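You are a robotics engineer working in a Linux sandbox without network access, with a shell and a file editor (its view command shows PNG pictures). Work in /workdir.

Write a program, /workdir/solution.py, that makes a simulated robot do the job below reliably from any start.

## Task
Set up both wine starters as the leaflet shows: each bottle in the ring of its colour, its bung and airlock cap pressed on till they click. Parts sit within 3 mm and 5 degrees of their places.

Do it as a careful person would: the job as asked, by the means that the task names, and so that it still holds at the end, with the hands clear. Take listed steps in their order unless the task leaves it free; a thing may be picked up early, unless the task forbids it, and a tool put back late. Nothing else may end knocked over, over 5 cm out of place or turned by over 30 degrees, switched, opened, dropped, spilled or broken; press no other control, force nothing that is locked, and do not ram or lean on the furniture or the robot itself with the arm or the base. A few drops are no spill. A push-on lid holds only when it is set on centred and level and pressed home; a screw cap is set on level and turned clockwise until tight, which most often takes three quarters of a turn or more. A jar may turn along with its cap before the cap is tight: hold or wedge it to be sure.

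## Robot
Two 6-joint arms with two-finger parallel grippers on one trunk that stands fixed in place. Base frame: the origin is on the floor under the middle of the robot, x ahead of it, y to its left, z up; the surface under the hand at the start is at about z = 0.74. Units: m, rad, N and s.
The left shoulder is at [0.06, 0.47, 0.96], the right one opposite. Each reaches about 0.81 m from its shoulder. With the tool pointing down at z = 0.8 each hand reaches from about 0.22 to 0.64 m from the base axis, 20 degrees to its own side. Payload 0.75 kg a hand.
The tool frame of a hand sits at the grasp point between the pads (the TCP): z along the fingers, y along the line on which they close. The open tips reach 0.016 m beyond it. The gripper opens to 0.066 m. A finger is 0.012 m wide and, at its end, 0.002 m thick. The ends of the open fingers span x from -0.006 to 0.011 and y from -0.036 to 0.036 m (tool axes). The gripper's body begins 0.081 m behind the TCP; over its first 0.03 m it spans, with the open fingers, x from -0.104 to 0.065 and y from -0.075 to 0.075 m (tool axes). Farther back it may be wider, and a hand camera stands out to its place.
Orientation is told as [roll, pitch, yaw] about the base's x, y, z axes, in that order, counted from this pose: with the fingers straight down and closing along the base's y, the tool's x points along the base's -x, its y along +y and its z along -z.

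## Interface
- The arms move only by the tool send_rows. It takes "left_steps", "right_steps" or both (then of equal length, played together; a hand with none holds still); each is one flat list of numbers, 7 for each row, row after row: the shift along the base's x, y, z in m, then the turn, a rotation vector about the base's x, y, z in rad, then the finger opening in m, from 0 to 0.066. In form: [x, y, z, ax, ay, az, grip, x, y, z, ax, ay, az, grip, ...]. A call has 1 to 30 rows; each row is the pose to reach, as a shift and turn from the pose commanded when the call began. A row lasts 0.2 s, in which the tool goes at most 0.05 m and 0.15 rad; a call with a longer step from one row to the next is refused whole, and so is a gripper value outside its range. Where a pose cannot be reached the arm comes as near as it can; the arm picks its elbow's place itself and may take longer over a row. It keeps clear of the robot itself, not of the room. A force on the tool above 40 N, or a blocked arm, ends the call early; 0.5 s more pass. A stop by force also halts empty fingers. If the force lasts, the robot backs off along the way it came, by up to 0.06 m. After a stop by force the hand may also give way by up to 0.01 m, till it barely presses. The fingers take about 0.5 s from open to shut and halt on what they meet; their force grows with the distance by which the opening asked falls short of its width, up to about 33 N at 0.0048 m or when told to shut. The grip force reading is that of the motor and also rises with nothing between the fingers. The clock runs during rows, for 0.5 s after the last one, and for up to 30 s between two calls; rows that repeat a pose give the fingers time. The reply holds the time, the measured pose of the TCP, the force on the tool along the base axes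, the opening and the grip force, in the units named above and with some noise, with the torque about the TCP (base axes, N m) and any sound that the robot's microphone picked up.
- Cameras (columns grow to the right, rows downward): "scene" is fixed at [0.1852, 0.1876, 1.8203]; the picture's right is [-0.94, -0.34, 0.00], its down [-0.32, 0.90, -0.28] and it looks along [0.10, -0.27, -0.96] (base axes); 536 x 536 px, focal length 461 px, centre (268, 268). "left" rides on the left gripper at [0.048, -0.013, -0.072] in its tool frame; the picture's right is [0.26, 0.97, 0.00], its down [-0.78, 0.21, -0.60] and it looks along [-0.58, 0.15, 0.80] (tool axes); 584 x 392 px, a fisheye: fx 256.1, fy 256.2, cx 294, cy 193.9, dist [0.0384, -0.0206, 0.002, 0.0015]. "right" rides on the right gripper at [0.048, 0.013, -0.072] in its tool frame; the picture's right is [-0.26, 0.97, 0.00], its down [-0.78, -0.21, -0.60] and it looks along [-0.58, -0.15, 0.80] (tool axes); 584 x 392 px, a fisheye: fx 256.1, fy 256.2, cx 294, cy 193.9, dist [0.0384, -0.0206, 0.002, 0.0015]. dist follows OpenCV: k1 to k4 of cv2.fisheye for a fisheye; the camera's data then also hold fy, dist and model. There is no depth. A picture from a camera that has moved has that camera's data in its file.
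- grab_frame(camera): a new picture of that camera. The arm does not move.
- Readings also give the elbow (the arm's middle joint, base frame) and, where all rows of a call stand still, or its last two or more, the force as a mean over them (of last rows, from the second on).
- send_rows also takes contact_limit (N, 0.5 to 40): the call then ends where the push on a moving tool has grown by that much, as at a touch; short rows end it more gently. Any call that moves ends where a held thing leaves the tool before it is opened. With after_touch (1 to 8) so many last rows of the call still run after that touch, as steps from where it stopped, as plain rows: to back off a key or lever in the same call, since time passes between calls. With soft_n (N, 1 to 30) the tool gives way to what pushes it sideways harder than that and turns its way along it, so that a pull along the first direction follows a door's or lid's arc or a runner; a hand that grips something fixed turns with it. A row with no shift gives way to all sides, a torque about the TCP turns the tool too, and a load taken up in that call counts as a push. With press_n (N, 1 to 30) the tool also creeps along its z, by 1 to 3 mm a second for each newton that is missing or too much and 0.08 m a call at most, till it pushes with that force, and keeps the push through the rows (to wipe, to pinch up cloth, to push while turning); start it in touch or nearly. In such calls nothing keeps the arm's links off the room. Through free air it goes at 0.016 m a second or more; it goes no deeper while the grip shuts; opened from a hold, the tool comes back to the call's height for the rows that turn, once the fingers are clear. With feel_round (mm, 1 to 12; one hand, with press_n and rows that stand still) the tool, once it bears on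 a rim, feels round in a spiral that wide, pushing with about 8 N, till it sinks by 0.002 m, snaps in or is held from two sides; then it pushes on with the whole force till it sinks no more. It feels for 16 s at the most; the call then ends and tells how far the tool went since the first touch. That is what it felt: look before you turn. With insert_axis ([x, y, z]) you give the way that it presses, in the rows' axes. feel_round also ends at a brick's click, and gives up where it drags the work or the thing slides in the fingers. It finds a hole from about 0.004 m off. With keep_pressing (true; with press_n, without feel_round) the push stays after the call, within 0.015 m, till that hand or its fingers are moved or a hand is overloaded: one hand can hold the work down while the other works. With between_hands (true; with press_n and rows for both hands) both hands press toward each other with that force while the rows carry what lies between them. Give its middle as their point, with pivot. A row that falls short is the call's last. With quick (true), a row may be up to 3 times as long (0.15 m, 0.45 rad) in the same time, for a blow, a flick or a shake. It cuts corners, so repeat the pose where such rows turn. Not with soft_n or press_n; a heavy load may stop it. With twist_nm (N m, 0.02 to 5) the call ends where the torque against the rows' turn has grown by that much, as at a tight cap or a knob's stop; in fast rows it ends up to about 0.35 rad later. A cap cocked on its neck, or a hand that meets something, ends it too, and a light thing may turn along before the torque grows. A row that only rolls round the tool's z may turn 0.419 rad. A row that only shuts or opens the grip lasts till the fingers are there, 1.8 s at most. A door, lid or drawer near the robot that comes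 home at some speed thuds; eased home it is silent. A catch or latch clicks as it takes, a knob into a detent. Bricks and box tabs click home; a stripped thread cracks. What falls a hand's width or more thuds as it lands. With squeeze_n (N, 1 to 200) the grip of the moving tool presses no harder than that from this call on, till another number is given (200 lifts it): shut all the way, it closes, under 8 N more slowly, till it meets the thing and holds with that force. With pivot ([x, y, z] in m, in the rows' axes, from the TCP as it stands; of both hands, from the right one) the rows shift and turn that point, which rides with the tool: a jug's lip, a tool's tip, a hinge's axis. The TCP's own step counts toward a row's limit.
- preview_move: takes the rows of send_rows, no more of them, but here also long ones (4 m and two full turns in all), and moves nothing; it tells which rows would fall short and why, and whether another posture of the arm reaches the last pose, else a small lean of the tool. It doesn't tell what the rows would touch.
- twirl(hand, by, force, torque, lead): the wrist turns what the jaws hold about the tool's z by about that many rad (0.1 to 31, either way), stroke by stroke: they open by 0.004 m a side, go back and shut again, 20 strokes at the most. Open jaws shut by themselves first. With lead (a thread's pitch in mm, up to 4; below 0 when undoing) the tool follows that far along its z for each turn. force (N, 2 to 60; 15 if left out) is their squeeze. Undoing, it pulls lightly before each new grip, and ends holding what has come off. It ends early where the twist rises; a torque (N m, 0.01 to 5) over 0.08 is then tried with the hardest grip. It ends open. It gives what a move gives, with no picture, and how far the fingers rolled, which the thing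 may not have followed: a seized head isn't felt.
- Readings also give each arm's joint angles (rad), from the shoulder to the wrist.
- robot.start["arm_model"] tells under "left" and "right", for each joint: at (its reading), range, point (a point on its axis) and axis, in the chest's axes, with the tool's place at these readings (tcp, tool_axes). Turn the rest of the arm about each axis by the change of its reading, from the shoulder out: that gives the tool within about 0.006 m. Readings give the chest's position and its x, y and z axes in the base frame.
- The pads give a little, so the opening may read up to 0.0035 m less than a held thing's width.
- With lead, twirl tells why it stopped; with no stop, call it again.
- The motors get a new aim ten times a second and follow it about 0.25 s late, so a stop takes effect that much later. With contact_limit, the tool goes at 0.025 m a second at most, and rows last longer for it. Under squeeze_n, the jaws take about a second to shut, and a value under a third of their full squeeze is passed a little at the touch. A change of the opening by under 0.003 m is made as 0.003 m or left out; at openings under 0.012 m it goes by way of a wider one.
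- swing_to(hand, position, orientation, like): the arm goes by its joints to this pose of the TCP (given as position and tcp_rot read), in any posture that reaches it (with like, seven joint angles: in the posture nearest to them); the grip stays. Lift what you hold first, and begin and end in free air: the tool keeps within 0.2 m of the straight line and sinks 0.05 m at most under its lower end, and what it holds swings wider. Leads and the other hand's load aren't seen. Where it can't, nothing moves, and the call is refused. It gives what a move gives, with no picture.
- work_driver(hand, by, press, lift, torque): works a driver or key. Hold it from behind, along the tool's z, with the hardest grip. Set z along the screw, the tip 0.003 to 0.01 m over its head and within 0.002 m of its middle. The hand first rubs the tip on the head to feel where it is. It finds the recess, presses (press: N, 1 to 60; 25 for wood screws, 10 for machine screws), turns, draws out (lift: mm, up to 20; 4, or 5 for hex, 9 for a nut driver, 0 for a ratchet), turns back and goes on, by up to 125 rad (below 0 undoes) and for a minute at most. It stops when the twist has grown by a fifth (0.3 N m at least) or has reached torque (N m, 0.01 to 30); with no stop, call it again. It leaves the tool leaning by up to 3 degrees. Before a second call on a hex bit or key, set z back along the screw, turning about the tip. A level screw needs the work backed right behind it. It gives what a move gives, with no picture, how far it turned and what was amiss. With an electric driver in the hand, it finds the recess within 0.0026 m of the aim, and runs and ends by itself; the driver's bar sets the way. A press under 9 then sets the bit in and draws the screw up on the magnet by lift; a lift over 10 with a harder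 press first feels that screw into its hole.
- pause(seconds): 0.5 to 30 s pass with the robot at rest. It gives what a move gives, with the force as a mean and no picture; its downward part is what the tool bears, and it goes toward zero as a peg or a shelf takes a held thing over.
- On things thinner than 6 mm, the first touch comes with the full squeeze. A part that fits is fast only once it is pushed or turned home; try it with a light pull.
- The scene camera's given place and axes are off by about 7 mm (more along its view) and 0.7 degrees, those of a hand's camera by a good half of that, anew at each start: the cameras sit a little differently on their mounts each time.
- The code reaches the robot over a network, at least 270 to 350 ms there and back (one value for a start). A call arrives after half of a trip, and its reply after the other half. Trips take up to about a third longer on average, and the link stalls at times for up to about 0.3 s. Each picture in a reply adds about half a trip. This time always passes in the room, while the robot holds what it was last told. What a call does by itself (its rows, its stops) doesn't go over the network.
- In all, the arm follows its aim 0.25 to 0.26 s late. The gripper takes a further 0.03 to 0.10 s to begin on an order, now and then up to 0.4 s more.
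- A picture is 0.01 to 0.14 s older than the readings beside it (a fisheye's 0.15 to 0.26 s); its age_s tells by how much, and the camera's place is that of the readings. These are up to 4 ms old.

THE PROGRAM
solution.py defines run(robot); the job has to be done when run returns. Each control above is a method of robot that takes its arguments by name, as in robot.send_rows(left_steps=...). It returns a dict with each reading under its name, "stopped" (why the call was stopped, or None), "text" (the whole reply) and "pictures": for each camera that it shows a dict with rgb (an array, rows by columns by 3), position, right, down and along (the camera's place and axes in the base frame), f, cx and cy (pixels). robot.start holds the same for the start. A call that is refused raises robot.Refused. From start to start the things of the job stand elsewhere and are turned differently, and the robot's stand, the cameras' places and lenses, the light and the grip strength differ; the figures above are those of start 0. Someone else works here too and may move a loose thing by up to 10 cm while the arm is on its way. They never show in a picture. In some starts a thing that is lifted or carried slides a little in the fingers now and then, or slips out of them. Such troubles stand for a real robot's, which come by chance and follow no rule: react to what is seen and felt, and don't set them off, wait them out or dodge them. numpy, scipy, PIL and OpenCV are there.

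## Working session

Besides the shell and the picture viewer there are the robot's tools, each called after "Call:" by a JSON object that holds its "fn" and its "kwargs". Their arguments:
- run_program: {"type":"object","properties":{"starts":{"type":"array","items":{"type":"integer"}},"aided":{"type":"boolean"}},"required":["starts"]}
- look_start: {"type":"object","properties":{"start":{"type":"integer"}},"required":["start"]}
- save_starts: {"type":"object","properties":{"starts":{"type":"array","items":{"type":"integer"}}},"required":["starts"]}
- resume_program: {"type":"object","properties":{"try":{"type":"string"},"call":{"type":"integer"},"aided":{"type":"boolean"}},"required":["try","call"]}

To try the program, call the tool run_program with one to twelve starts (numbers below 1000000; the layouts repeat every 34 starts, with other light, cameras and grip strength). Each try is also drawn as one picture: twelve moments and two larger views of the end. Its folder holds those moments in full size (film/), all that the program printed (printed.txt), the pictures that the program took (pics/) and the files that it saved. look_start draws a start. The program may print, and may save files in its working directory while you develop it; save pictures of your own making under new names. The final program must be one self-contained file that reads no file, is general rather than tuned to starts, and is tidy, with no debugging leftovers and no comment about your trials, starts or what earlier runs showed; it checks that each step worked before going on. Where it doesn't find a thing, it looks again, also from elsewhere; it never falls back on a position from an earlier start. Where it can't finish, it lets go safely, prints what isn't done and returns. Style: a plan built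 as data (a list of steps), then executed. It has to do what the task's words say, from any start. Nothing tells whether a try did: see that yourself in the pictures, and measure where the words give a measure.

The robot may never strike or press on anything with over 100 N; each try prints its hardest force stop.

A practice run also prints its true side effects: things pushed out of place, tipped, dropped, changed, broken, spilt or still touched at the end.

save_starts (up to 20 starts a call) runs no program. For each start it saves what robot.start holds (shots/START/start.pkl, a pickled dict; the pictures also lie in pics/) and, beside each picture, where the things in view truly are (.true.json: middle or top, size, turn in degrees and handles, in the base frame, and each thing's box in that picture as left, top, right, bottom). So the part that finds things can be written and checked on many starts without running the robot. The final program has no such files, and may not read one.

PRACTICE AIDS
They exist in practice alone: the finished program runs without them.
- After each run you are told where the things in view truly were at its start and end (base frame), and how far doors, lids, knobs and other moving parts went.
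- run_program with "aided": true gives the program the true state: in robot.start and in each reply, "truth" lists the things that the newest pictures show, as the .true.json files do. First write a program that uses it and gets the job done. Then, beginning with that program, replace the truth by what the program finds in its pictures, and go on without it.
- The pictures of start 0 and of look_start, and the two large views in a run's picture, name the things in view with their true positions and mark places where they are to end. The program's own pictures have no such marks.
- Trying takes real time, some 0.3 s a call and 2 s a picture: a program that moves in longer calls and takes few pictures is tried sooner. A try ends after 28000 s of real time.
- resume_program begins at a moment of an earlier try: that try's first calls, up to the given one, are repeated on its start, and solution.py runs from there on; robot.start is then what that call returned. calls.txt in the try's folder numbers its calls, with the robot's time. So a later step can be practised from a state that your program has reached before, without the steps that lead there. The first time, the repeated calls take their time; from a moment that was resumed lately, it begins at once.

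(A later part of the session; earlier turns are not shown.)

```bash
cd /workdir && cat src/00_head.py src/20_arm.py
```

```text
"""Set up two wine starters: bottle, bung, airlock, bell and cap in each ring of the board.

The hand cameras survey the table and calibrate the arms. Each part is then found by fitting its
outline, gripped, aligned over its seat while the other hand watches, put in and checked.
Lengths are in metres and angles in radians; poses are in the base frame unless said otherwise.
"""
import itertools
from collections import Counter
from dataclasses import dataclass, field, replace

import cv2
import numpy as np
from scipy import ndimage
from scipy.optimize import least_squares
from scipy.spatial.distance import cdist
from scipy.spatial.transform import Rotation

MM = 0.001
DEG = np.pi / 180
UP = np.array([0.0, 0.0, 1.0])
TABLE, BOARD_TOP = 0.74, 0.754


class Trouble(Exception):
    """A step went wrong in a way that calls for a new look and another try."""


class Overload(Trouble):
    """The robot ended a move because of the force that it read."""


class Miss(Trouble):
    """A part was not brought into its seat; watching from another side may help."""


# ---------------------------------------------------------------- geometry

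def norm(v):
    return np.linalg.norm(v, axis=-1)


def unit(v):
    v = np.asarray(v, float)
    return v / (norm(v)[..., None] + 1e-12)


def turn(rotvec):
    return Rotation.from_rotvec(rotvec).as_matrix()


def rotvec(matrix):
    return Rotation.from_matrix(matrix).as_rotvec()


def about_z(angle):
    c, s = np.cos(angle), np.sin(angle)
    return np.array([[c, -s, 0], [s, c, 0], [0, 0, 1]])


def about_y(angle):
    c, s = np.cos(angle), np.sin(angle)
    return np.array([[c, 0, s], [0, 1, 0], [-s, 0, c]])


def angle_between(a, b):
    return np.arctan2(norm(np.cross(a, b)), np.dot(a, b))


def turn_onto(a, b):
    """The smallest rotation that takes direction a to direction b."""
    side = np.cross(a, b)
    if norm(side) < 1e-9:
        side = np.cross(a, [0.6, 0.8, 0.1])
    return turn(unit(side) * angle_between(a, b))


def bearing(v):
    return np.arctan2(v[1], v[0])


def level(v):
    """The horizontal part of a vector."""
    return v * np.array([1.0, 1.0, 0.0])


def grid(*axes):
    """All combinations of the values, one per row."""
    return np.stack(np.meshgrid(*axes, indexing="ij"), -1).reshape(-1, len(axes))


@dataclass(frozen=True, eq=False)
class Pose:
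    """A position and a rotation; the @ operator chains poses or carries points."""
    p: np.ndarray
    R: np.ndarray = field(default_factory=lambda: np.eye(3))

    def __matmul__(self, other):
        if isinstance(other, Pose):
            return Pose(self.p + self.R @ other.p, self.R @ other.R)
        return np.asarray(other) @ self.R.T + self.p

    @property
    def axis(self):
        return self.R[:, 2]

    def inverse(self):
        return Pose(-self.R.T @ self.p, self.R.T)

    def shifted(self, shift):
        return Pose(self.p + shift, self.R)

    def turned(self, rotation, pivot):
        return Pose(pivot + rotation @ (self.p - pivot), rotation @ self.R)

    def nudged(self, change):
        """Shifted by the first three numbers and turned by the last three, in its own axes."""
        return self @ Pose(np.asarray(change[:3]), turn(change[3:]))


# ---------------------------------------------------------------- arms

FINGERS_DOWN = np.diag([-1.0, 1.0, -1.0])
UPPER_ARM, ELBOW_BEND, FOREARM, HAND = np.hypot(0.3, 0.06), np.arctan2(0.06, 0.3), 0.3, 0.1997
JOINT_SIGNS = {"left": np.array([-1, 1, 1, -1, 1, -1]), "right": np.ones(6)}
# The joints are kept clear of their ends and of the stretched elbow and wrist.
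JOINTS_LOW = np.array([-2.6, -1.6, 0.56, -2.8, 0.3, -2.85])
JOINTS_HIGH = np.array([2.6, 1.15, 2.85, 2.8, 2.12, 2.85])
FRICTION = np.array([4.3, 3.7, 5.2, 2.0, 1.6, 2.0]) * 1e-3  # the lag of a joint behind its aim
LOAD_FRICTION = np.array([0, 1.5, 0.5, 0, 0, 0]) * 1e-3  # further lag per N m
SOFTNESS = np.array([4.3, 4.3, 3.6, 13.0, 13.0, 40.0]) * 1e-3  # rad per N m
LINK_WEIGHTS = (5.0, 4.5, 2.0, 0.7)  # N at the elbow, the wrist, the pads and the hand's back
# What the readings miss: the offsets of the six joints, then the flex of three links in rad per N m.
ERRORS_USUAL = np.array([0, 0, 0, 0, 0, 0, 1.2e-3, 2e-3, 3e-3])
ERRORS_SPREAD = np.array([1.7 * DEG] * 6 + [1e-3, 1.5e-3, 3e-3])
OPEN = 0.066
LIGHT_GRIP, FULL_GRIP = 8, 200
PAD = np.array([3, 0, 10]) * MM  # the point between the pads where parts are held


def tool_axes(yaw, pitch):
    """Fingers down, swung forward by the pitch and then turned by the yaw."""
    return about_z(yaw) @ about_y(-pitch) @ FINGERS_DOWN


class Arm:
    """One arm with its hand camera. Joint angles are as the motors read them, poses are true."""

    def __init__(self, robot, side):
        self.robot, self.side = robot, side
        start = robot.start
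        self.shoulder = np.round(start["chest position"], 3) + start["arm_model"][side]["point"][1]
        self.errors = ERRORS_USUAL
        self.bias = np.zeros(6)
        self.opening, self.payload = OPEN, 0.0
        self.held = None  # the part in the hand, with its pose in the tool frame
        self.balance = np.ones(3, np.float32)  # the gains that take out the camera's colour cast
        self.read(start)
        self.aim = self.q + self.droop(self.q)
        self.mount = self.chain(self.q)[0].inverse() @ camera_pose(start["pictures"][side])

    def chain(self, q):
        """The tool pose, the joint axes and a point on each axis, for exact joint angles."""
        waist = about_z(q[0])
        elbow = self.shoulder + UPPER_ARM * waist @ about_y(q[1] + ELBOW_BEND)[:, 2]
        forearm = waist @ about_y(q[1] + q[2])
        wrist = elbow + FOREARM * forearm[:, 2]
        rolled = forearm @ about_z(q[3])
        hand = rolled @ about_y(q[4]) @ about_z(q[5])
        axes = np.array([UP, waist[:, 1], waist[:, 1], forearm[:, 2], rolled[:, 1], hand[:, 2]])
        points = np.array([self.shoulder, self.shoulder, elbow, wrist, wrist, wrist])
        return Pose(wrist + HAND * hand[:, 2], hand), axes, points

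    def jacobian(self, q, point=None):
        tool, axes, points = self.chain(q)
        return np.hstack([np.cross(axes, (tool.p if point is None else point) - points), axes]).T

    def gravity(self, q, payload=0.0):
        """The torque of the arm's and a payload's weight on each joint."""
        tool, axes, points = self.chain(q)
        places = np.array([points[2], points[3], tool @ PAD, tool @ [-0.1, 0, -0.1]])
        weights = np.tile(np.add(LINK_WEIGHTS, [0, 0, payload, 0]), (6, 1))
        weights[2:, 0] = 0
        arms = weights @ places - weights.sum(1)[:, None] * points
        return arms[:, 0] * axes[:, 1] - arms[:, 1] * axes[:, 0]

    def droop(self, q):
        """What has to be added to a joint's aim for it to stand at q."""
        return self.bias - SOFTNESS * self.gravity(q, self.payload)

    def lag(self, q):
        return FRICTION + LOAD_FRICTION * np.abs(self.gravity(q, self.payload))

    def deviation(self, q, errors=None):
        """By how much the true joint angles differ from their readings."""
        errors = self.errors if errors is None else errors
        return errors[:6] + self.gravity(q) * [0, errors[6], errors[7], errors[8], errors[8], 0]

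    def pose(self, q=None, errors=None):
        q = self.q if q is None else q
        return self.chain(q + self.deviation(q, errors))[0]

    def solve(self, pose, margin=0.0):
        """The joint readings for a tool pose, or None where the arm cannot take it well."""
        wrist = pose.p - HAND * pose.axis - self.shoulder
        cosine = (wrist @ wrist - UPPER_ARM ** 2 - FOREARM ** 2) / (2 * UPPER_ARM * FOREARM)
        if abs(cosine) > 1:
            return None
        bend, waist = np.arccos(cosine), bearing(wrist)
        lean = np.arctan2(np.hypot(wrist[0], wrist[1]), wrist[2]) - ELBOW_BEND
        lean -= np.arctan2(FOREARM * np.sin(bend), UPPER_ARM + FOREARM * cosine)
        rest = (about_z(waist) @ about_y(lean + bend + ELBOW_BEND)).T @ pose.R
        q = np.array([waist, lean, bend + ELBOW_BEND, bearing(rest[:, 2]),
                      np.arccos(np.clip(rest[2, 2], -1, 1)), np.arctan2(rest[2, 1], -rest[2, 0])])
        q -= self.deviation(q)
        return q if np.all((q > JOINTS_LOW + margin) & (q < JOINTS_HIGH - margin)) else None

    @property
    def carried(self):
        """The held part where it is now."""
        return Thing(self.held.name, self.pose() @ self.held.pose)

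    def heading(self, point):
        return bearing(point - self.shoulder)

    def read(self, reply):
        """Take in a reply. The coarse joint readings are refined by the finer pose reading."""
        q = np.delete(reply[self.side + "_joint angles"], 2) * JOINT_SIGNS[self.side]
        tool = self.chain(q)[0]
        axes = Rotation.from_euler("xyz", reply[self.side + "_tcp_rot"]).as_matrix() @ FINGERS_DOWN
        miss = np.r_[reply[self.side + "_position"] - tool.p, rotvec(axes @ tool.R.T)]
        self.q = q + self.joint_step(q, miss, [0.1 * MM] * 3 + [1.5e-3] * 3, 0.55e-3)
        self.gap = reply[self.side + "_finger_gap"]
        self.force = np.array(reply[self.side + "_force"])

    def joint_step(self, q, miss, miss_spread, joint_spread, point=None):
        """The joint motion that best makes up for a miss in position and rotation."""
        jacobian = self.jacobian(q, point)
        weighted = jacobian.T / np.square(miss_spread)
        stiffness = np.eye(6) / np.square(joint_spread)
        return np.linalg.solve(weighted @ jacobian + stiffness, weighted @ miss)

    def rows(self, aims):
        start = self.chain(self.aim)[0]
        poses = [self.chain(aim)[0] for aim in aims]
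        return [float(value) for pose in poses
                for value in (*(pose.p - start.p), *rotvec(pose.R @ start.R.T), self.opening)]

    def send(self, aims, **options):
        """Play joint aims, one per row."""
        for first in range(0, len(aims), 30):
            batch = aims[first:first + 30]
            reply = self.robot.send_rows(**{self.side + "_steps": self.rows(batch)}, **options)
            self.robot.take_in(reply)
            self.aim = batch[-1]
            if reply["stopped"] or any("out of reach" in key for key in reply):
                self.aim = self.q
                self.swing(self.q)
                kind = Overload if "force" in str(reply["stopped"]) else Trouble
                raise kind(f"the {self.side} arm was {reply['stopped'] or 'out of reach'}")

    def follow(self, path, speed=1.0):
        """Run through closely spaced joint positions. Friction alone can set off the force stop
        of a stretched arm, so after one such stop the rest is tried more slowly."""
        try:
            self.sweep(path, speed)
        except Overload:
            self.sweep(path[norm(np.array(path) - self.q).argmin():], speed / 2)

    def sweep(self, path, speed):
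        """Play a path smoothly, with the aims ahead of friction and droop."""
        path = np.array([self.q, *path])
        poses = [self.chain(q)[0] for q in path]
        lengths = [max(norm(b.p - a.p) / 0.03, norm(rotvec(b.R @ a.R.T)) / 0.09, step / 0.12, 1e-6)
                   for a, b, step in zip(poses, poses[1:], np.abs(np.diff(path, axis=0)).max(1))]
        marks = np.r_[0, np.cumsum(lengths)] / speed
        count = int(marks[-1] + 3)
        pace = np.minimum(np.minimum(np.arange(count), np.arange(count)[::-1]) + 0.6, 2.6)
        stops = np.cumsum(pace) / pace.sum() * marks[-1]
        aims, way, last = [], np.zeros(6), self.q
        for q in np.array([np.interp(stops, marks, joint) for joint in path.T]).T:
            moving = np.abs(q - last) > 1e-3
            way, last = np.where(moving, np.sign(q - last), way), np.where(moving, q, last)
            aims.append(q + self.droop(q) + way * self.lag(q))
        self.send(aims + aims[-1:])
        self.bias = self.bias + 0.3 * np.clip(path[-1] - self.q, -0.015, 0.015) * np.abs(way)

    def line(self, start, goal):
        """Joint positions along a straight move of the tool, or None if it cannot be made."""
        twist = rotvec(goal.R @ start.R.T)
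        count = int(max(norm(goal.p - start.p) / 0.015, norm(twist) / 0.08) + 1)
        path = [self.solve(Pose(start.p + share * (goal.p - start.p), turn(share * twist) @ start.R))
                for share in np.arange(1, count + 1) / count]
        if any(q is None for q in path) or (count > 1 and np.abs(np.diff(path, axis=0)).max() > 0.6):
            return None
        return path

    def glide(self, goal, speed=0.4):
        path = self.line(self.pose(), goal)
        if path is None:
            raise Trouble(f"the {self.side} arm cannot make a move")
        self.follow(path, speed)

    def miss(self, goal, point):
        """The shift of a point of the tool, and the turn, that are left to reach a pose."""
        pose = self.pose()
        return np.r_[goal @ point - pose @ point, rotvec(goal.R @ pose.R.T)]

    def step(self, goal, point, rows=1):
        """Make one small move toward a pose, over so many rows, and learn from how it came out."""
        spread = [0.15 * MM, 0.15 * MM, 0.4 * MM] + [5e-3] * 3
        change = self.joint_step(self.q, self.miss(goal, point), spread, 4e-3, self.pose() @ point)
        before, wanted = self.q, self.q + change
        lead = np.sign(change) * (np.abs(change) > 0.6e-3) * self.lag(wanted)
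        self.ramp(wanted + self.droop(wanted) + lead, rows)
        stuck = (self.q - before) * change < 0.3 * change ** 2
        self.bias = self.bias + 0.35 * (wanted - self.q) + 0.15 * stuck * lead

    def settle(self, goal, point, tolerance, tries=8):
        """Edge a point of the tool to its goal; in height, thrice the tolerance will do."""
        for _ in range(tries):
            miss = self.miss(goal, point)
            if norm(miss[:3] * [1, 1, 1 / 3]) < tolerance and norm(miss[3:]) < 1.6 * DEG:
                break
            self.step(goal, point)

    def ramp(self, aim, rows=1):
        count = int(np.abs(aim - self.aim).max() / 0.03) + rows
        self.send([*np.linspace(self.aim, aim, count + 1)[1:], aim])

    def bear(self, payload):
        """Stay in place with another load; a negative one is a push downward."""
        self.payload = payload
        self.ramp(self.q + self.droop(self.q))

    def grip(self, opening, squeeze=FULL_GRIP):
        self.opening = opening
        self.send([self.aim] * 3, squeeze_n=squeeze)

    def swing(self, q):
        """Go by the joints to an absolute position, which also renews the commanded pose."""
        aim = q + self.droop(q)
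        pose = self.chain(aim)[0]
        self.robot.take_in(self.robot.swing_to(
            hand=self.side, position=pose.p.tolist(),
            orientation=Rotation.from_matrix(pose.R @ FINGERS_DOWN).as_euler("xyz").tolist(),
            like=np.insert(aim * JOINT_SIGNS[self.side], 2, 0).tolist()))
        self.aim = aim


class Robot:
    """The robot's controls together with its two arms, which are kept up to date."""

    def __init__(self, controls):
        self.controls, self.clicks = controls, 0
        self.arms = [Arm(self, side) for side in ("left", "right")]

    def __getattr__(self, name):
        return getattr(self.controls, name)

    def take_in(self, reply):
        self.clicks += any(sound in str(reply.get("heard")) for sound in ("click", "snap"))
        for arm in self.arms:
            arm.read(reply)

    def other(self, arm):
        return self.arms[arm is self.arms[0]]

    def look(self, *arms):
        """Let the arms come to rest, then take a picture with each."""
        self.take_in(self.pause(seconds=0.5))
        return [View(self.grab_frame(camera=arm.side)["pictures"][arm.side], arm) for arm in arms]
```

```bash
cd /workdir && cat src/60_skills.py
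```

```text
# ---------------------------------------------------------------- seating a part

HARDEST = 35  # the force reading at which pressing ends
GENTLY = 6  # the rows for a step that may end in a touch; a jolt would shift the bell
DROP_TRIM = np.array([-0.3, 0.45, 0]) * MM  # added to the aim of a part that is dropped


def in_hand(tool, swing):
    """The freedom of a part between the pads: it may slide along them and swing about the grip."""
    return freedom([2.5 * MM, 0.7 * MM, 2.5 * MM], [1 * DEG, swing, 1 * DEG], tool @ PAD, tool.R)


def carrying(arm, planned, target):
    """The pose near a planned one in which the tool has its part at a target."""
    part = planned @ arm.held.pose
    return Pose(target.p, turn_onto(part.axis, target.axis) @ part.R) @ arm.held.pose.inverse()


class Lowering:
    """A hand lowers its part to a target on the table."""

    def __init__(self, hold, target):
        self.arm, self.planned, self.target = hold.arm, hold.tool, target
        self.robot, self.name = self.arm.robot, self.arm.held.name
        self.fitting, self.clicks = FITTINGS[self.name], self.robot.clicks

    @property
    def foot(self):
        return self.arm.held.pose.p

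    def position(self):
        """Where the part's foot is, counted from its target."""
        return self.arm.pose() @ self.foot - self.target.p

    def goal(self, height):
        """The tool pose that has the part's foot at a height."""
        return carrying(self.arm, self.planned, self.target.shifted(height * UP))

    def press(self, end, limit):
        """Go down toward a height, pushing harder at each stall, till a click or a limit of force."""
        arm, bias = self.arm, self.arm.bias
        force, height = 0, self.position()[2]
        while force <= limit and self.robot.clicks == self.clicks and norm(arm.force) < HARDEST:
            arm.payload = self.fitting.weight - force
            arm.step(self.goal(max(height - 4 * MM, end)), self.foot, GENTLY)
            force += 3 * (self.position()[2] > height - 1 * MM)
            height = min(height, self.position()[2])
        arm.bias = bias


class Seating(Lowering):
    """One hand puts its part on a seat while the other hand's camera watches from the side."""

    def __init__(self, hold, stack, world):
        super().__init__(hold, None)
        self.seat, self.world = top_of(stack), world
        self.column = stack[1:] or stack[:1]  # the things that stand as one under the part
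        self.doubt = np.eye(3) * (5 * MM) ** 2  # the covariance of the seat's place, counted from the hand
        self.offset = Pose(np.zeros(3))  # what the watching camera's reckoned pose is off by

    def position(self):
        """Where the part's foot is in the frame of the seat."""
        return self.seat.pose.inverse() @ (self.arm.pose() @ self.foot)

    def goal(self, height):
        return carrying(self.arm, self.planned, self.seat.pose @ Pose(height * UP))

    def across(self, view):
        """Two directions across a view's line of sight to the seat."""
        return turn_onto(UP, self.seat.pose @ (self.seat.height * UP) - view.pose.p)[:, :2]

    def crosswise(self, view):
        """Those shifts of the seat that a view can tell, and the doubt that it leaves."""
        across = self.across(view)
        shifts = self.doubt @ across @ np.linalg.inv(np.linalg.cholesky(across.T @ self.doubt @ across)).T
        return shifting(shifts), self.doubt - shifts @ shifts.T + np.eye(3) * (1.2 * MM) ** 2

    def sight_column(self, view, others):
        """Move the column to where a view shows it, if it does so."""
        shifts, doubt = self.crosswise(view)
        shift = search(self.column, shifts, [view], others)
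        move(self.column, shift)
        if max(showing(thing, [view], others) for thing in self.column) > 0.8:
            self.doubt = doubt
        else:
            move(self.column, -shift)

    def measure(self, spread, looseness=1.0):
        """Fit the part, the column and the watching camera, which may be off by a spread,
        to a picture from each hand. The looseness is the part's share of its freedom in the grip."""
        views = own, side = self.robot.look(self.arm, self.robot.other(self.arm))
        tool, seat, column, reckoned = self.arm.pose(), self.seat, self.column, side.pose
        side.pose = reckoned @ self.offset
        part, loose = self.arm.carried, looseness * in_hand(tool, self.fitting.swing)
        others = [*self.world.things, part]
        move([part], search([part], loose, [own], inertia=0.12))
        self.sight_column(own, others)
        move([side], -search(column, freedom([1.3 * spread] * 3), [side], others))
        shifts, self.doubt = self.crosswise(side)
        move([side, *column], -search([part], shifts, [side], others))
        sway = [shifting(1.5 * MM * self.across(view)) for view in views if outlines(column, [view], others)]
        fit([([part], 0.4 * loose), (column, np.hstack([*sway, on_seat(seat, 0, 0.4 * DEG)])),
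             ([side], freedom([spread] * 3, [0.3 * DEG] * 3, part.middle))], views, others)
        shown = showing(part, views, others), showing(part, [side], others) / looseness, showing(seat, [side], others)
        if min(shown) < 0.5:
            raise Miss(f"the {self.name} and the {seat.name} do not show as they should")
        self.offset, self.arm.held.pose = reckoned.inverse() @ side.pose, tool.inverse() @ part.pose

    def enter(self):
        """Bring the foot past the rim; where it lands on the rim, lift it and aim again."""
        arm, rim, play = self.arm, self.fitting.rim, self.fitting.play
        self.measure(5 * MM)
        arm.glide(self.goal(rim + 13 * MM), 0.25)
        self.measure(2 * MM)
        for _ in range(3):
            arm.settle(self.goal(rim + 4 * MM), self.foot, 1.5 * play)
            self.measure(1.5 * MM)
            arm.settle(self.goal(rim + 3 * MM), self.foot, play)
            bias = arm.bias
            if self.sink():
                return
            arm.bias = bias
            arm.glide(self.goal(rim + 7 * MM), 0.2)
        raise Miss(f"the {self.name} does not go into the {self.seat.name}")

    def sink(self):
        """Go down in small steps and tell whether the foot got past the rim without stalling on it."""
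        rim, stalls = self.fitting.rim, 0
        for _ in range(8):
            height = self.position()[2]
            if height < rim - 3 * MM or stalls == 3:
                break
            self.arm.step(self.goal(min(height, rim + 3 * MM) - 3.5 * MM), self.foot, GENTLY)
            stalls += height - 0.8 * MM < self.position()[2] < rim + 1.5 * MM
        return self.position()[2] < rim - 3 * MM

    def release(self):
        """The tool pose from which a part is dropped, with the fingertips just over the rim.
        Slanting fingers let it fall a little ahead of them, so they stay back by as much."""
        fitting, gripped = self.fitting, (self.arm.held.pose.inverse() @ PAD)[2]
        tool = self.goal(fitting.home + fitting.drop + fitting.grip - gripped)
        return tool.shifted(0.8 * MM * unit(level(tool.R[:, 0])) + DROP_TRIM)

    def finish(self):
        """Press the part home, or bring its top over the middle of the place that it drops onto."""
        fitting, held = self.fitting, self.arm.held
        if fitting.drop:
            self.arm.glide(self.release().shifted(3 * MM * UP), 0.15)
            self.measure(1 * MM, 0.2)
            self.arm.settle(self.release(), held.pose @ (held.height * UP), fitting.play, 12)
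        else:
            if fitting.clicks:
                self.arm.grip(0)
            self.press(fitting.home, fitting.force)

    def retreat(self):
        """Lift the part clear of the seat again."""
        arm, fitting = self.arm, self.fitting
        arm.payload = fitting.weight
        arm.glide(arm.pose().shifted(max(fitting.home + fitting.drop + LIFT - self.position()[2], 0) * UP), 0.25)

    def inspect(self, part):
        """Whether a part that was let go shows at home on its seat."""
        views = own, side = self.robot.look(self.arm, self.robot.other(self.arm))
        side.pose, part.pose = side.pose @ self.offset, home_pose(self.name, self.seat)
        others, shifts = self.world.things, freedom([2 * MM] * 3)
        for view in views:
            move([view], -search([*self.column, part], shifts, [view], others))
        fit([([part], on_seat(part, 1.5 * MM, 2 * DEG)), (self.column, on_seat(self.seat, 1.5 * MM, 0.4 * DEG)),
             ([own], freedom([2 * MM] * 3, [0.3 * DEG] * 3, part.middle))], views, others)
        return showing(part, views, others) > 0.6 and at_home(part, self.seat)


# ---------------------------------------------------------------- skills

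# Stations of the left hand as x, y, z, twist and pitch; those of the right hand are mirrored.
PARK = (0.26, 0.47, 1.1, 0, 0)
TOUR = ((0.22, 0.31, 1.06, 1.0, -0.12), (0.20, -0.05, 1.06, 0.95, 0.22), (0.37, 0.24, 1.06, 0.6, 0.08),
        (0.45, 0.20, 1.06, 1.05, -0.28), (0.48, 0.19, 1.06, -0.26, 0.02), (0.41, 0.28, 1.06, -0.8, -0.38),
        (0.49, 0.40, 1.06, -1.2, -0.37))
AWKWARD = 3.5  # the cost from which a part is rather set down and taken anew


def station(arm, x, y, z, twist, pitch):
    side = np.sign(arm.shoulder[1])
    place = np.array([x, side * y, z])
    return arm.solve(Pose(place, tool_axes(arm.heading(place) + side * twist, pitch)))


class Worker:
    """The robot's skills. Each checks its outcome and raises Trouble if that is amiss."""

    def __init__(self, controls):
        self.robot, self.world = Robot(controls), World()
        self.arms, self.random = self.robot.arms, np.random.default_rng(0)
        self.variety = 0.0  # how much looks and holds differ from the usual ones, up to 1

    def whim(self):
        return self.variety * self.random.uniform(0, 1.5)

    def travel(self, arm, goal):
        if goal is None:
            raise Trouble(f"the {arm.side} arm does not reach")
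        if np.abs(goal - arm.q).max() > 0.03:
            for leg in route(arm, goal, [*self.world.obstacles(), Limb(self.robot.other(arm))]):
                arm.follow(leg, 0.6 if arm.held else 1.0)

    def park(self, arm):
        self.travel(arm, station(arm, *PARK))

    def rise(self):
        """Lift both hands from any posture by the shoulder, then swing them aside."""
        for arm in self.arms:
            path = [arm.q]
            while arm.pose(path[-1]).p[2] < 1.06 and len(path) < 90:
                path.append(path[-1] + [0, -0.02, 0, 0, 0.02 * (path[-1][4] < 2), 0])
            arm.follow(path)
        for arm in sorted(self.arms, key=lambda arm: norm(arm.pose().p - arm.pose(station(arm, *PARK)).p)):
            arm.swing(station(arm, *PARK))

    def withdraw(self):
        """Empty both hands safely and take them clear of the table."""
        for arm in sorted(self.arms, key=lambda arm: arm.held is not None):
            arm.payload = arm.held and FITTINGS[arm.held.name].weight or 0.0
            if arm.held:
                self.put_away(arm)
            elif clearances(arm, [arm.q], arm.gap, self.world.things)[0] < ROOM:
                self.back_off(arm)
            try:
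                self.park(arm)
            except Trouble:
                if not any(each.held for each in self.arms):
                    self.rise()

    def tour(self, variety):
        """Pictures of the table from both hands, from stations that vary by so much."""
        views = []
        for arm in self.arms:
            arm.grip(OPEN)
            for values in (*TOUR, PARK):
                change = variety * self.random.uniform(-1, 1, 5) * [0.03, 0.04, 0, 0.3, 0.1] * (values != PARK)
                q = station(arm, *(values + change))
                if q is not None:
                    arm.follow(np.linspace(arm.q, q, 20)[1:])
                    views += self.robot.look(arm)
        return views

    def survey(self):
        """Take stock with empty hands; look again from elsewhere if something is missing."""
        first = self.world.board is None
        self.rise() if first else self.withdraw()
        views = self.tour(self.variety)
        if first:
            calibrate(self.arms, views)
        world = self.world.take_stock(views)
        if any(map(world.missing, FITTINGS)):
            world = self.world.take_stock(views + self.tour(1))
        self.world = world

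    def find_again(self, arm, part, spread):
        """Correct the pose of a loose part by a look from close by; returns that view."""
        views, motions = self.robot.look(arm), np.hstack([on_table(part, spread), freedom([0, 0, spread / 2])])
        if locate(part, motions, views, self.world.things) < 0.75:
            raise Trouble(f"the {part.name} is not where it was")
        return views[0]

    def grips(self, arm):
        return abs(arm.gap - FITTINGS[arm.held.name].width) < 6 * MM

    def finds_in_hand(self, arm):
        """Whether the part shows in the hand. Notes how it sits there, for it may have slid or swung."""
        name, views = arm.held.name, self.robot.look(arm)
        if not self.grips(arm):
            return False
        tool, swing = arm.pose(), FITTINGS[name].swing
        usual, room = tool @ arm.held.pose, Thing(name, None).height - (arm.held.pose.inverse() @ PAD)[2]
        shown, part = identify(name, [usual], lambda _: in_hand(tool, swing), views, ())
        if shown < 1.1:
            swing = swing if shown > 0.8 else Fitting.swing
            others = [usual.shifted(-slide * usual.axis).turned(turn(angle * tool.R[:, 1]), tool @ PAD)
                      for angle in (0, 4 * swing, -4 * swing) for slide in np.arange(0, room + 5 * MM, 8 * MM)]
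            better, moved = identify(name, others, lambda _: 2.5 * in_hand(tool, swing), views, ())
            shown, part = (better, moved) if better > shown + 0.2 or shown < 0.8 else (shown, part)
        if shown > 0.8:
            arm.held.pose = tool.inverse() @ part.pose
        return shown > 0.8

    def check_hold(self, arm):
        if not self.finds_in_hand(arm):
            raise Trouble(f"the {arm.held.name} is not in the hand as it should be")

    def reach_for(self, hold, part):
        """Bring the open hand before a part and tell whether that lies the way round it was thought to."""
        arm = hold.arm
        self.park(self.robot.other(arm))
        self.travel(arm, arm.solve(backed(hold.tool)))
        arm.grip(hold.opening)
        grasp = part.pose.inverse() @ hold.tool
        self.find_again(arm, part, 6 * MM)
        arm.glide(backed(part.pose @ grasp, BACK_OFF / 2), 0.3)
        if wrong_way_round(part, self.find_again(arm, part, 3 * MM)):
            part.pose = part.end_for_end()
            self.back_off(arm)
            return False
        hold.tool = part.pose @ grasp
        return True

    def grasp(self, hold, part, squeeze):
        """Close in on the part before the hand, look once more and take hold of it."""
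        arm, grasp = hold.arm, part.pose.inverse() @ hold.tool
        arm.glide(backed(hold.tool, 4 * MM), 0.3)
        self.find_again(arm, part, 2 * MM)
        arm.settle(part.pose @ grasp, PAD, FITTINGS[part.name].play)
        for force in sorted({LIGHT_GRIP, squeeze}):
            arm.grip(0, force)
        held = arm.pose().inverse() @ part.pose
        arm.held = Thing(part.name, held.shifted([0, -(held @ ((grasp @ PAD)[2] * UP))[1], 0]))
        self.world.loose.remove(part)
        self.check_hold(arm)

    def pick(self, hold, part):
        arm, fitting = hold.arm, FITTINGS[part.name]
        self.grasp(hold, part, fitting.squeeze)
        arm.payload, self.robot.clicks = fitting.weight, 0
        arm.glide(arm.pose().shifted(LIFT * UP), 0.25)
        self.check_hold(arm)

    def stand_up(self, hold, bottle):
        """Raise a lying bottle by its neck in a light grip, so that it swings upright, and set it down."""
        arm, fitting = hold.arm, FITTINGS[bottle.name]
        self.grasp(hold, bottle, 16)
        path = raised(arm, arm.q, TABLE + fitting.grip + LIFT)
        if path is None:
            raise Trouble(f"the {bottle.name} cannot be raised")
        arm.payload = fitting.weight
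        arm.follow(path, 0.25)
        arm.grip(0, fitting.squeeze)
        tool = arm.pose()
        lying, hinge = tool @ arm.held.pose, tool.R[:, 1]
        hanging = unit(UP - hinge[2] * hinge) + 0.15 * lying.axis
        arm.held.pose = tool.inverse() @ lying.turned(turn_onto(lying.axis, hanging), tool @ PAD)
        self.put_away(arm)

    def back_off(self, arm):
        """Draw the hand back along its fingers, as far as the arm allows."""
        paths = (arm.line(arm.pose(), backed(arm.pose(), share * BACK_OFF)) for share in (1, 0.6, 0.3))
        arm.follow(next(filter(None, paths), [arm.q]), 0.3)

    def let_go(self, arm):
        """Open the hand and draw it back; returns the part where it was left."""
        part = arm.carried
        if arm.payload:
            arm.bear(0)
        arm.held = None
        self.world.loose.append(part)
        arm.grip(opening_for(part.name))
        self.back_off(arm)
        return part

    def set_down(self, hold, target):
        """Lower the held part till the table bears it, and let go."""
        arm, lowering = hold.arm, Lowering(hold, target)
        self.travel(arm, arm.solve(lowering.goal(LIFT)))
        arm.glide(lowering.goal(7 * MM), 0.25)
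        arm.settle(lowering.goal(4 * MM), lowering.foot, 1 * MM)
        lowering.press(-4 * MM, 0 if not lowering.fitting.weight else 3)
        self.let_go(arm)

    def put_away(self, arm):
        """Empty a hand: let go of what is borne already, set anything else down on a free place."""
        self.finds_in_hand(arm)
        part = arm.carried
        borne = (part.pose @ part.surface)[:, 2].min() < TABLE + 8 * MM
        if borne or not self.grips(arm) or any(entered(part, stack) for stack in self.world.stacks.values()):
            self.let_go(arm)
            return
        handy = arm.shoulder + 0.45 * unit(level(part.pose.p - arm.shoulder))
        places = sorted(self.world.free_places(), key=lambda place: norm(place - handy) + 0.1 * self.whim())
        for target in itertools.chain(map(Pose, places), *(resting_poses(part.name, place) for place in places[:60])):
            hold = best_hold(arm, part.name, target, arm.held.pose.inverse(), self.world.obstacles(), self.whim)
            if hold:
                self.set_down(hold, target)
                return
        raise Trouble(f"there is no place for the {part.name}")

    def watch(self, hold, seat, tried=()):
        """Bring the free hand to where it sees the top of a seat across the other hand's view.
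        Returns its line of sight, which differs from those tried before."""
        arm, helper, furniture = hold.arm, self.robot.other(hold.arm), self.world.furniture
        point = seat.pose @ ((seat.height + (30 if arm.held.name in BANDS else 5) * MM) * UP)
        tools = (hold.tool, hold.tool.shifted(LIFT * UP), backed(hold.tool))
        busy = Limb(arm, arm.q, *(q for q in map(arm.solve, tools) if q is not None))
        hiding = [thing for thing in self.world.things if norm(level(thing.pose.p - point)) > 0.02]
        looks = looks_across(helper, point, point - (hold.tool @ arm.mount).p, furniture, tried)
        self.travel(helper, outlook(helper, point, looks, [*self.world.obstacles(), busy], hiding + furniture, self.whim))
        return point - (helper.pose() @ helper.mount).p

    def peek(self, airlock):
        """Look down into an airlock and tell whether a bell hides its red floor."""
        mouth = airlock.pose @ (airlock.height * UP)
        arm, seen = min(self.arms, key=lambda arm: norm(arm.shoulder - mouth)), replace(airlock)
        self.park(self.robot.other(arm))
        self.travel(arm, outlook(arm, mouth, looks_down(arm, mouth), self.world.obstacles(), (), self.whim))
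        arm.grip(OPEN)
        view, = self.robot.look(arm)
        if locate(seen, freedom([3 * MM] * 3), [view], ()) < 0.8:
            raise Trouble("the airlock does not show from above")
        return bell_shows(seen, view)

    def seat(self, arm, stack, tried=()):
        """Put the held part on top of a stack; after a miss, try again and watch from elsewhere."""
        name, seat = arm.held.name, top_of(stack)
        target = home_pose(name, seat).shifted(FITTINGS[name].drop * UP)
        obstacles = self.world.obstacles(*stack[-2:])
        hold = best_hold(arm, name, target, arm.held.pose.inverse(), obstacles, self.whim, 0.4)
        if hold is None:
            raise Trouble(f"the {name} cannot be seated as it is held")
        self.travel(arm, arm.solve(hold.tool.shifted(LIFT * UP)))
        sight = self.watch(hold, seat, tried)
        self.check_hold(arm)
        seating = Seating(hold, stack, self.world)
        try:
            seating.enter()
            seating.finish()
            pressed = FITTINGS[name].force and not self.robot.clicks
            if pressed and not (self.finds_in_hand(arm) and entered(arm.carried, stack)):
                raise Miss(f"the {name} has moved in the hand and not gone in")
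        except Miss:
            seating.retreat()
            if len(tried) == 2:
                raise
            self.seat(arm, stack, (*tried, sight))
        else:
            self.conclude(seating, stack)

    def reseat(self, part, stack):
        """Take a part that rests in its seat once more and press it home."""
        obstacles = self.world.obstacles(part, *stack[-2:])
        choice = best_move(self.arms, part, part.pose, (obstacles, obstacles), True, self.whim)
        if choice is None:
            raise Trouble(f"the {part.name} cannot be reached")
        if self.reach_for(choice.pick, part):
            self.grasp(choice.pick, part, FITTINGS[part.name].squeeze)
            self.watch(choice.pick, top_of(stack))
            seating = Seating(choice.pick, stack, self.world)
            seating.measure(3 * MM)
            seating.finish()
            self.conclude(seating, stack)

    def conclude(self, seating, stack):
        """Let go of a part in its seat and check that it stays at home."""
        part, seat = self.let_go(seating.arm), seating.seat
        if not (self.peek(seat) if part.name == "bell" else seating.inspect(part)):
            raise Trouble(f"the {part.name} does not sit right on the {seat.name}")
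        if not self.is_fast(part):
            raise Trouble(f"the {part.name} has not clicked")
        self.accept(part, stack)
        self.park(self.robot.other(seating.arm))

    def is_fast(self, part):
        """Whether a click was heard since a part was picked up, if it is one that needs it."""
        return self.robot.clicks > 0 or not FITTINGS[part.name].clicks

    def accept(self, part, stack):
        part.pose, self.robot.clicks = home_pose(part.name, top_of(stack)), 0
        self.world.loose = [thing for thing in self.world.loose if thing is not part]
        stack.append(part)

    def choose(self, name, stack):
        """The move that takes a loose part to a stack or, failing a good one, nearer to it."""
        target = home_pose(name, top_of(stack)).shifted(FITTINGS[name].drop * UP)
        side = np.sign(2 * stack[0].pose.p[1] - sum(each[0].pose.p[1] for each in self.world.stacks.values()))
        parts = sorted((part for part in self.world.loose if part.name == name), key=lambda part: -side * part.pose.p[1])
        options = []
        for rank, part in enumerate(parts):
            obstacles = self.world.obstacles(part), self.world.obstacles(part, *stack[-2:])
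            fallen = name in BANDS and part.lies
            direct = best_move(self.arms, part, None if fallen else target, obstacles, not fallen, self.whim)
            options += [(direct.cost + 2 * rank, direct)] if direct else []
            if fallen or min((cost for cost, _ in options), default=np.inf) < AWKWARD:
                break
            options += [(cost + 2 * rank, first) for cost, first in itertools.islice(self.relays(part, target, obstacles), 10)]
        if not options:
            raise Trouble(f"no {name} is in sight and in reach")
        return min(options, key=lambda option: option[0])[1]

    def relays(self, part, target, obstacles):
        """Moves that set a part down between the hands or near by, with the cost of taking it on to
        a target. It is set upright if one grip can do that, and else laid about level on its side.
        Last come the moves after which it will have to be set down once more."""
        free, detours, rise = self.world.free_places(), [], part.pose.axis[2]
        remoteness = np.max([norm(free - arm.shoulder) for arm in self.arms], axis=0)
        places = free[np.r_[remoteness.argsort()[:24], norm(free - part.middle).argsort()[:18:3]]]
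        poses = [Pose(place) if rise > -0.5 else Thing(part.name, Pose(place)).end_for_end() for place in places]
        if rise < 0.85:
            poses += [lying_pose(part.name, place, heading, 82) for place in places for heading in np.arange(8) * 45 * DEG]
        for pose in poses:
            first = best_move(self.arms, part, pose, obstacles[:1] * 2, False, self.whim)
            second = first and best_move(self.arms, Thing(part.name, pose), target, obstacles, True, self.whim)
            if second:
                yield first.cost + second.cost + AWKWARD, first
            elif first:
                detours.append((first.cost + (8 - 2 * pose.axis[2]) * AWKWARD, first))
        yield from sorted(detours, key=lambda detour: detour[0])

    def carry_out(self, move, stack):
        if move.target is None:
            self.stand_up(move.pick, move.part)
            return
        self.pick(move.pick, move.part)
        if move.seats:
            self.seat(move.pick.arm, stack)
        else:
            self.set_down(move.place, move.target)

    def advance(self, name, stack):
        """Do the next thing that brings a part of that name onto a stack."""
        part = next((part for part in self.world.loose if entered(part, stack)), None)
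        if name == "bell" and self.variety and self.peek(top_of(stack)):
            part = part or Thing(name, home_pose(name, top_of(stack)))
        if part and at_home(part, top_of(stack)) and self.is_fast(part):
            self.accept(part, stack)
        elif part:
            self.reseat(part, stack)
        else:
            choice = self.choose(name, stack)
            if self.reach_for(choice.pick, choice.part):
                self.carry_out(choice, stack)
```

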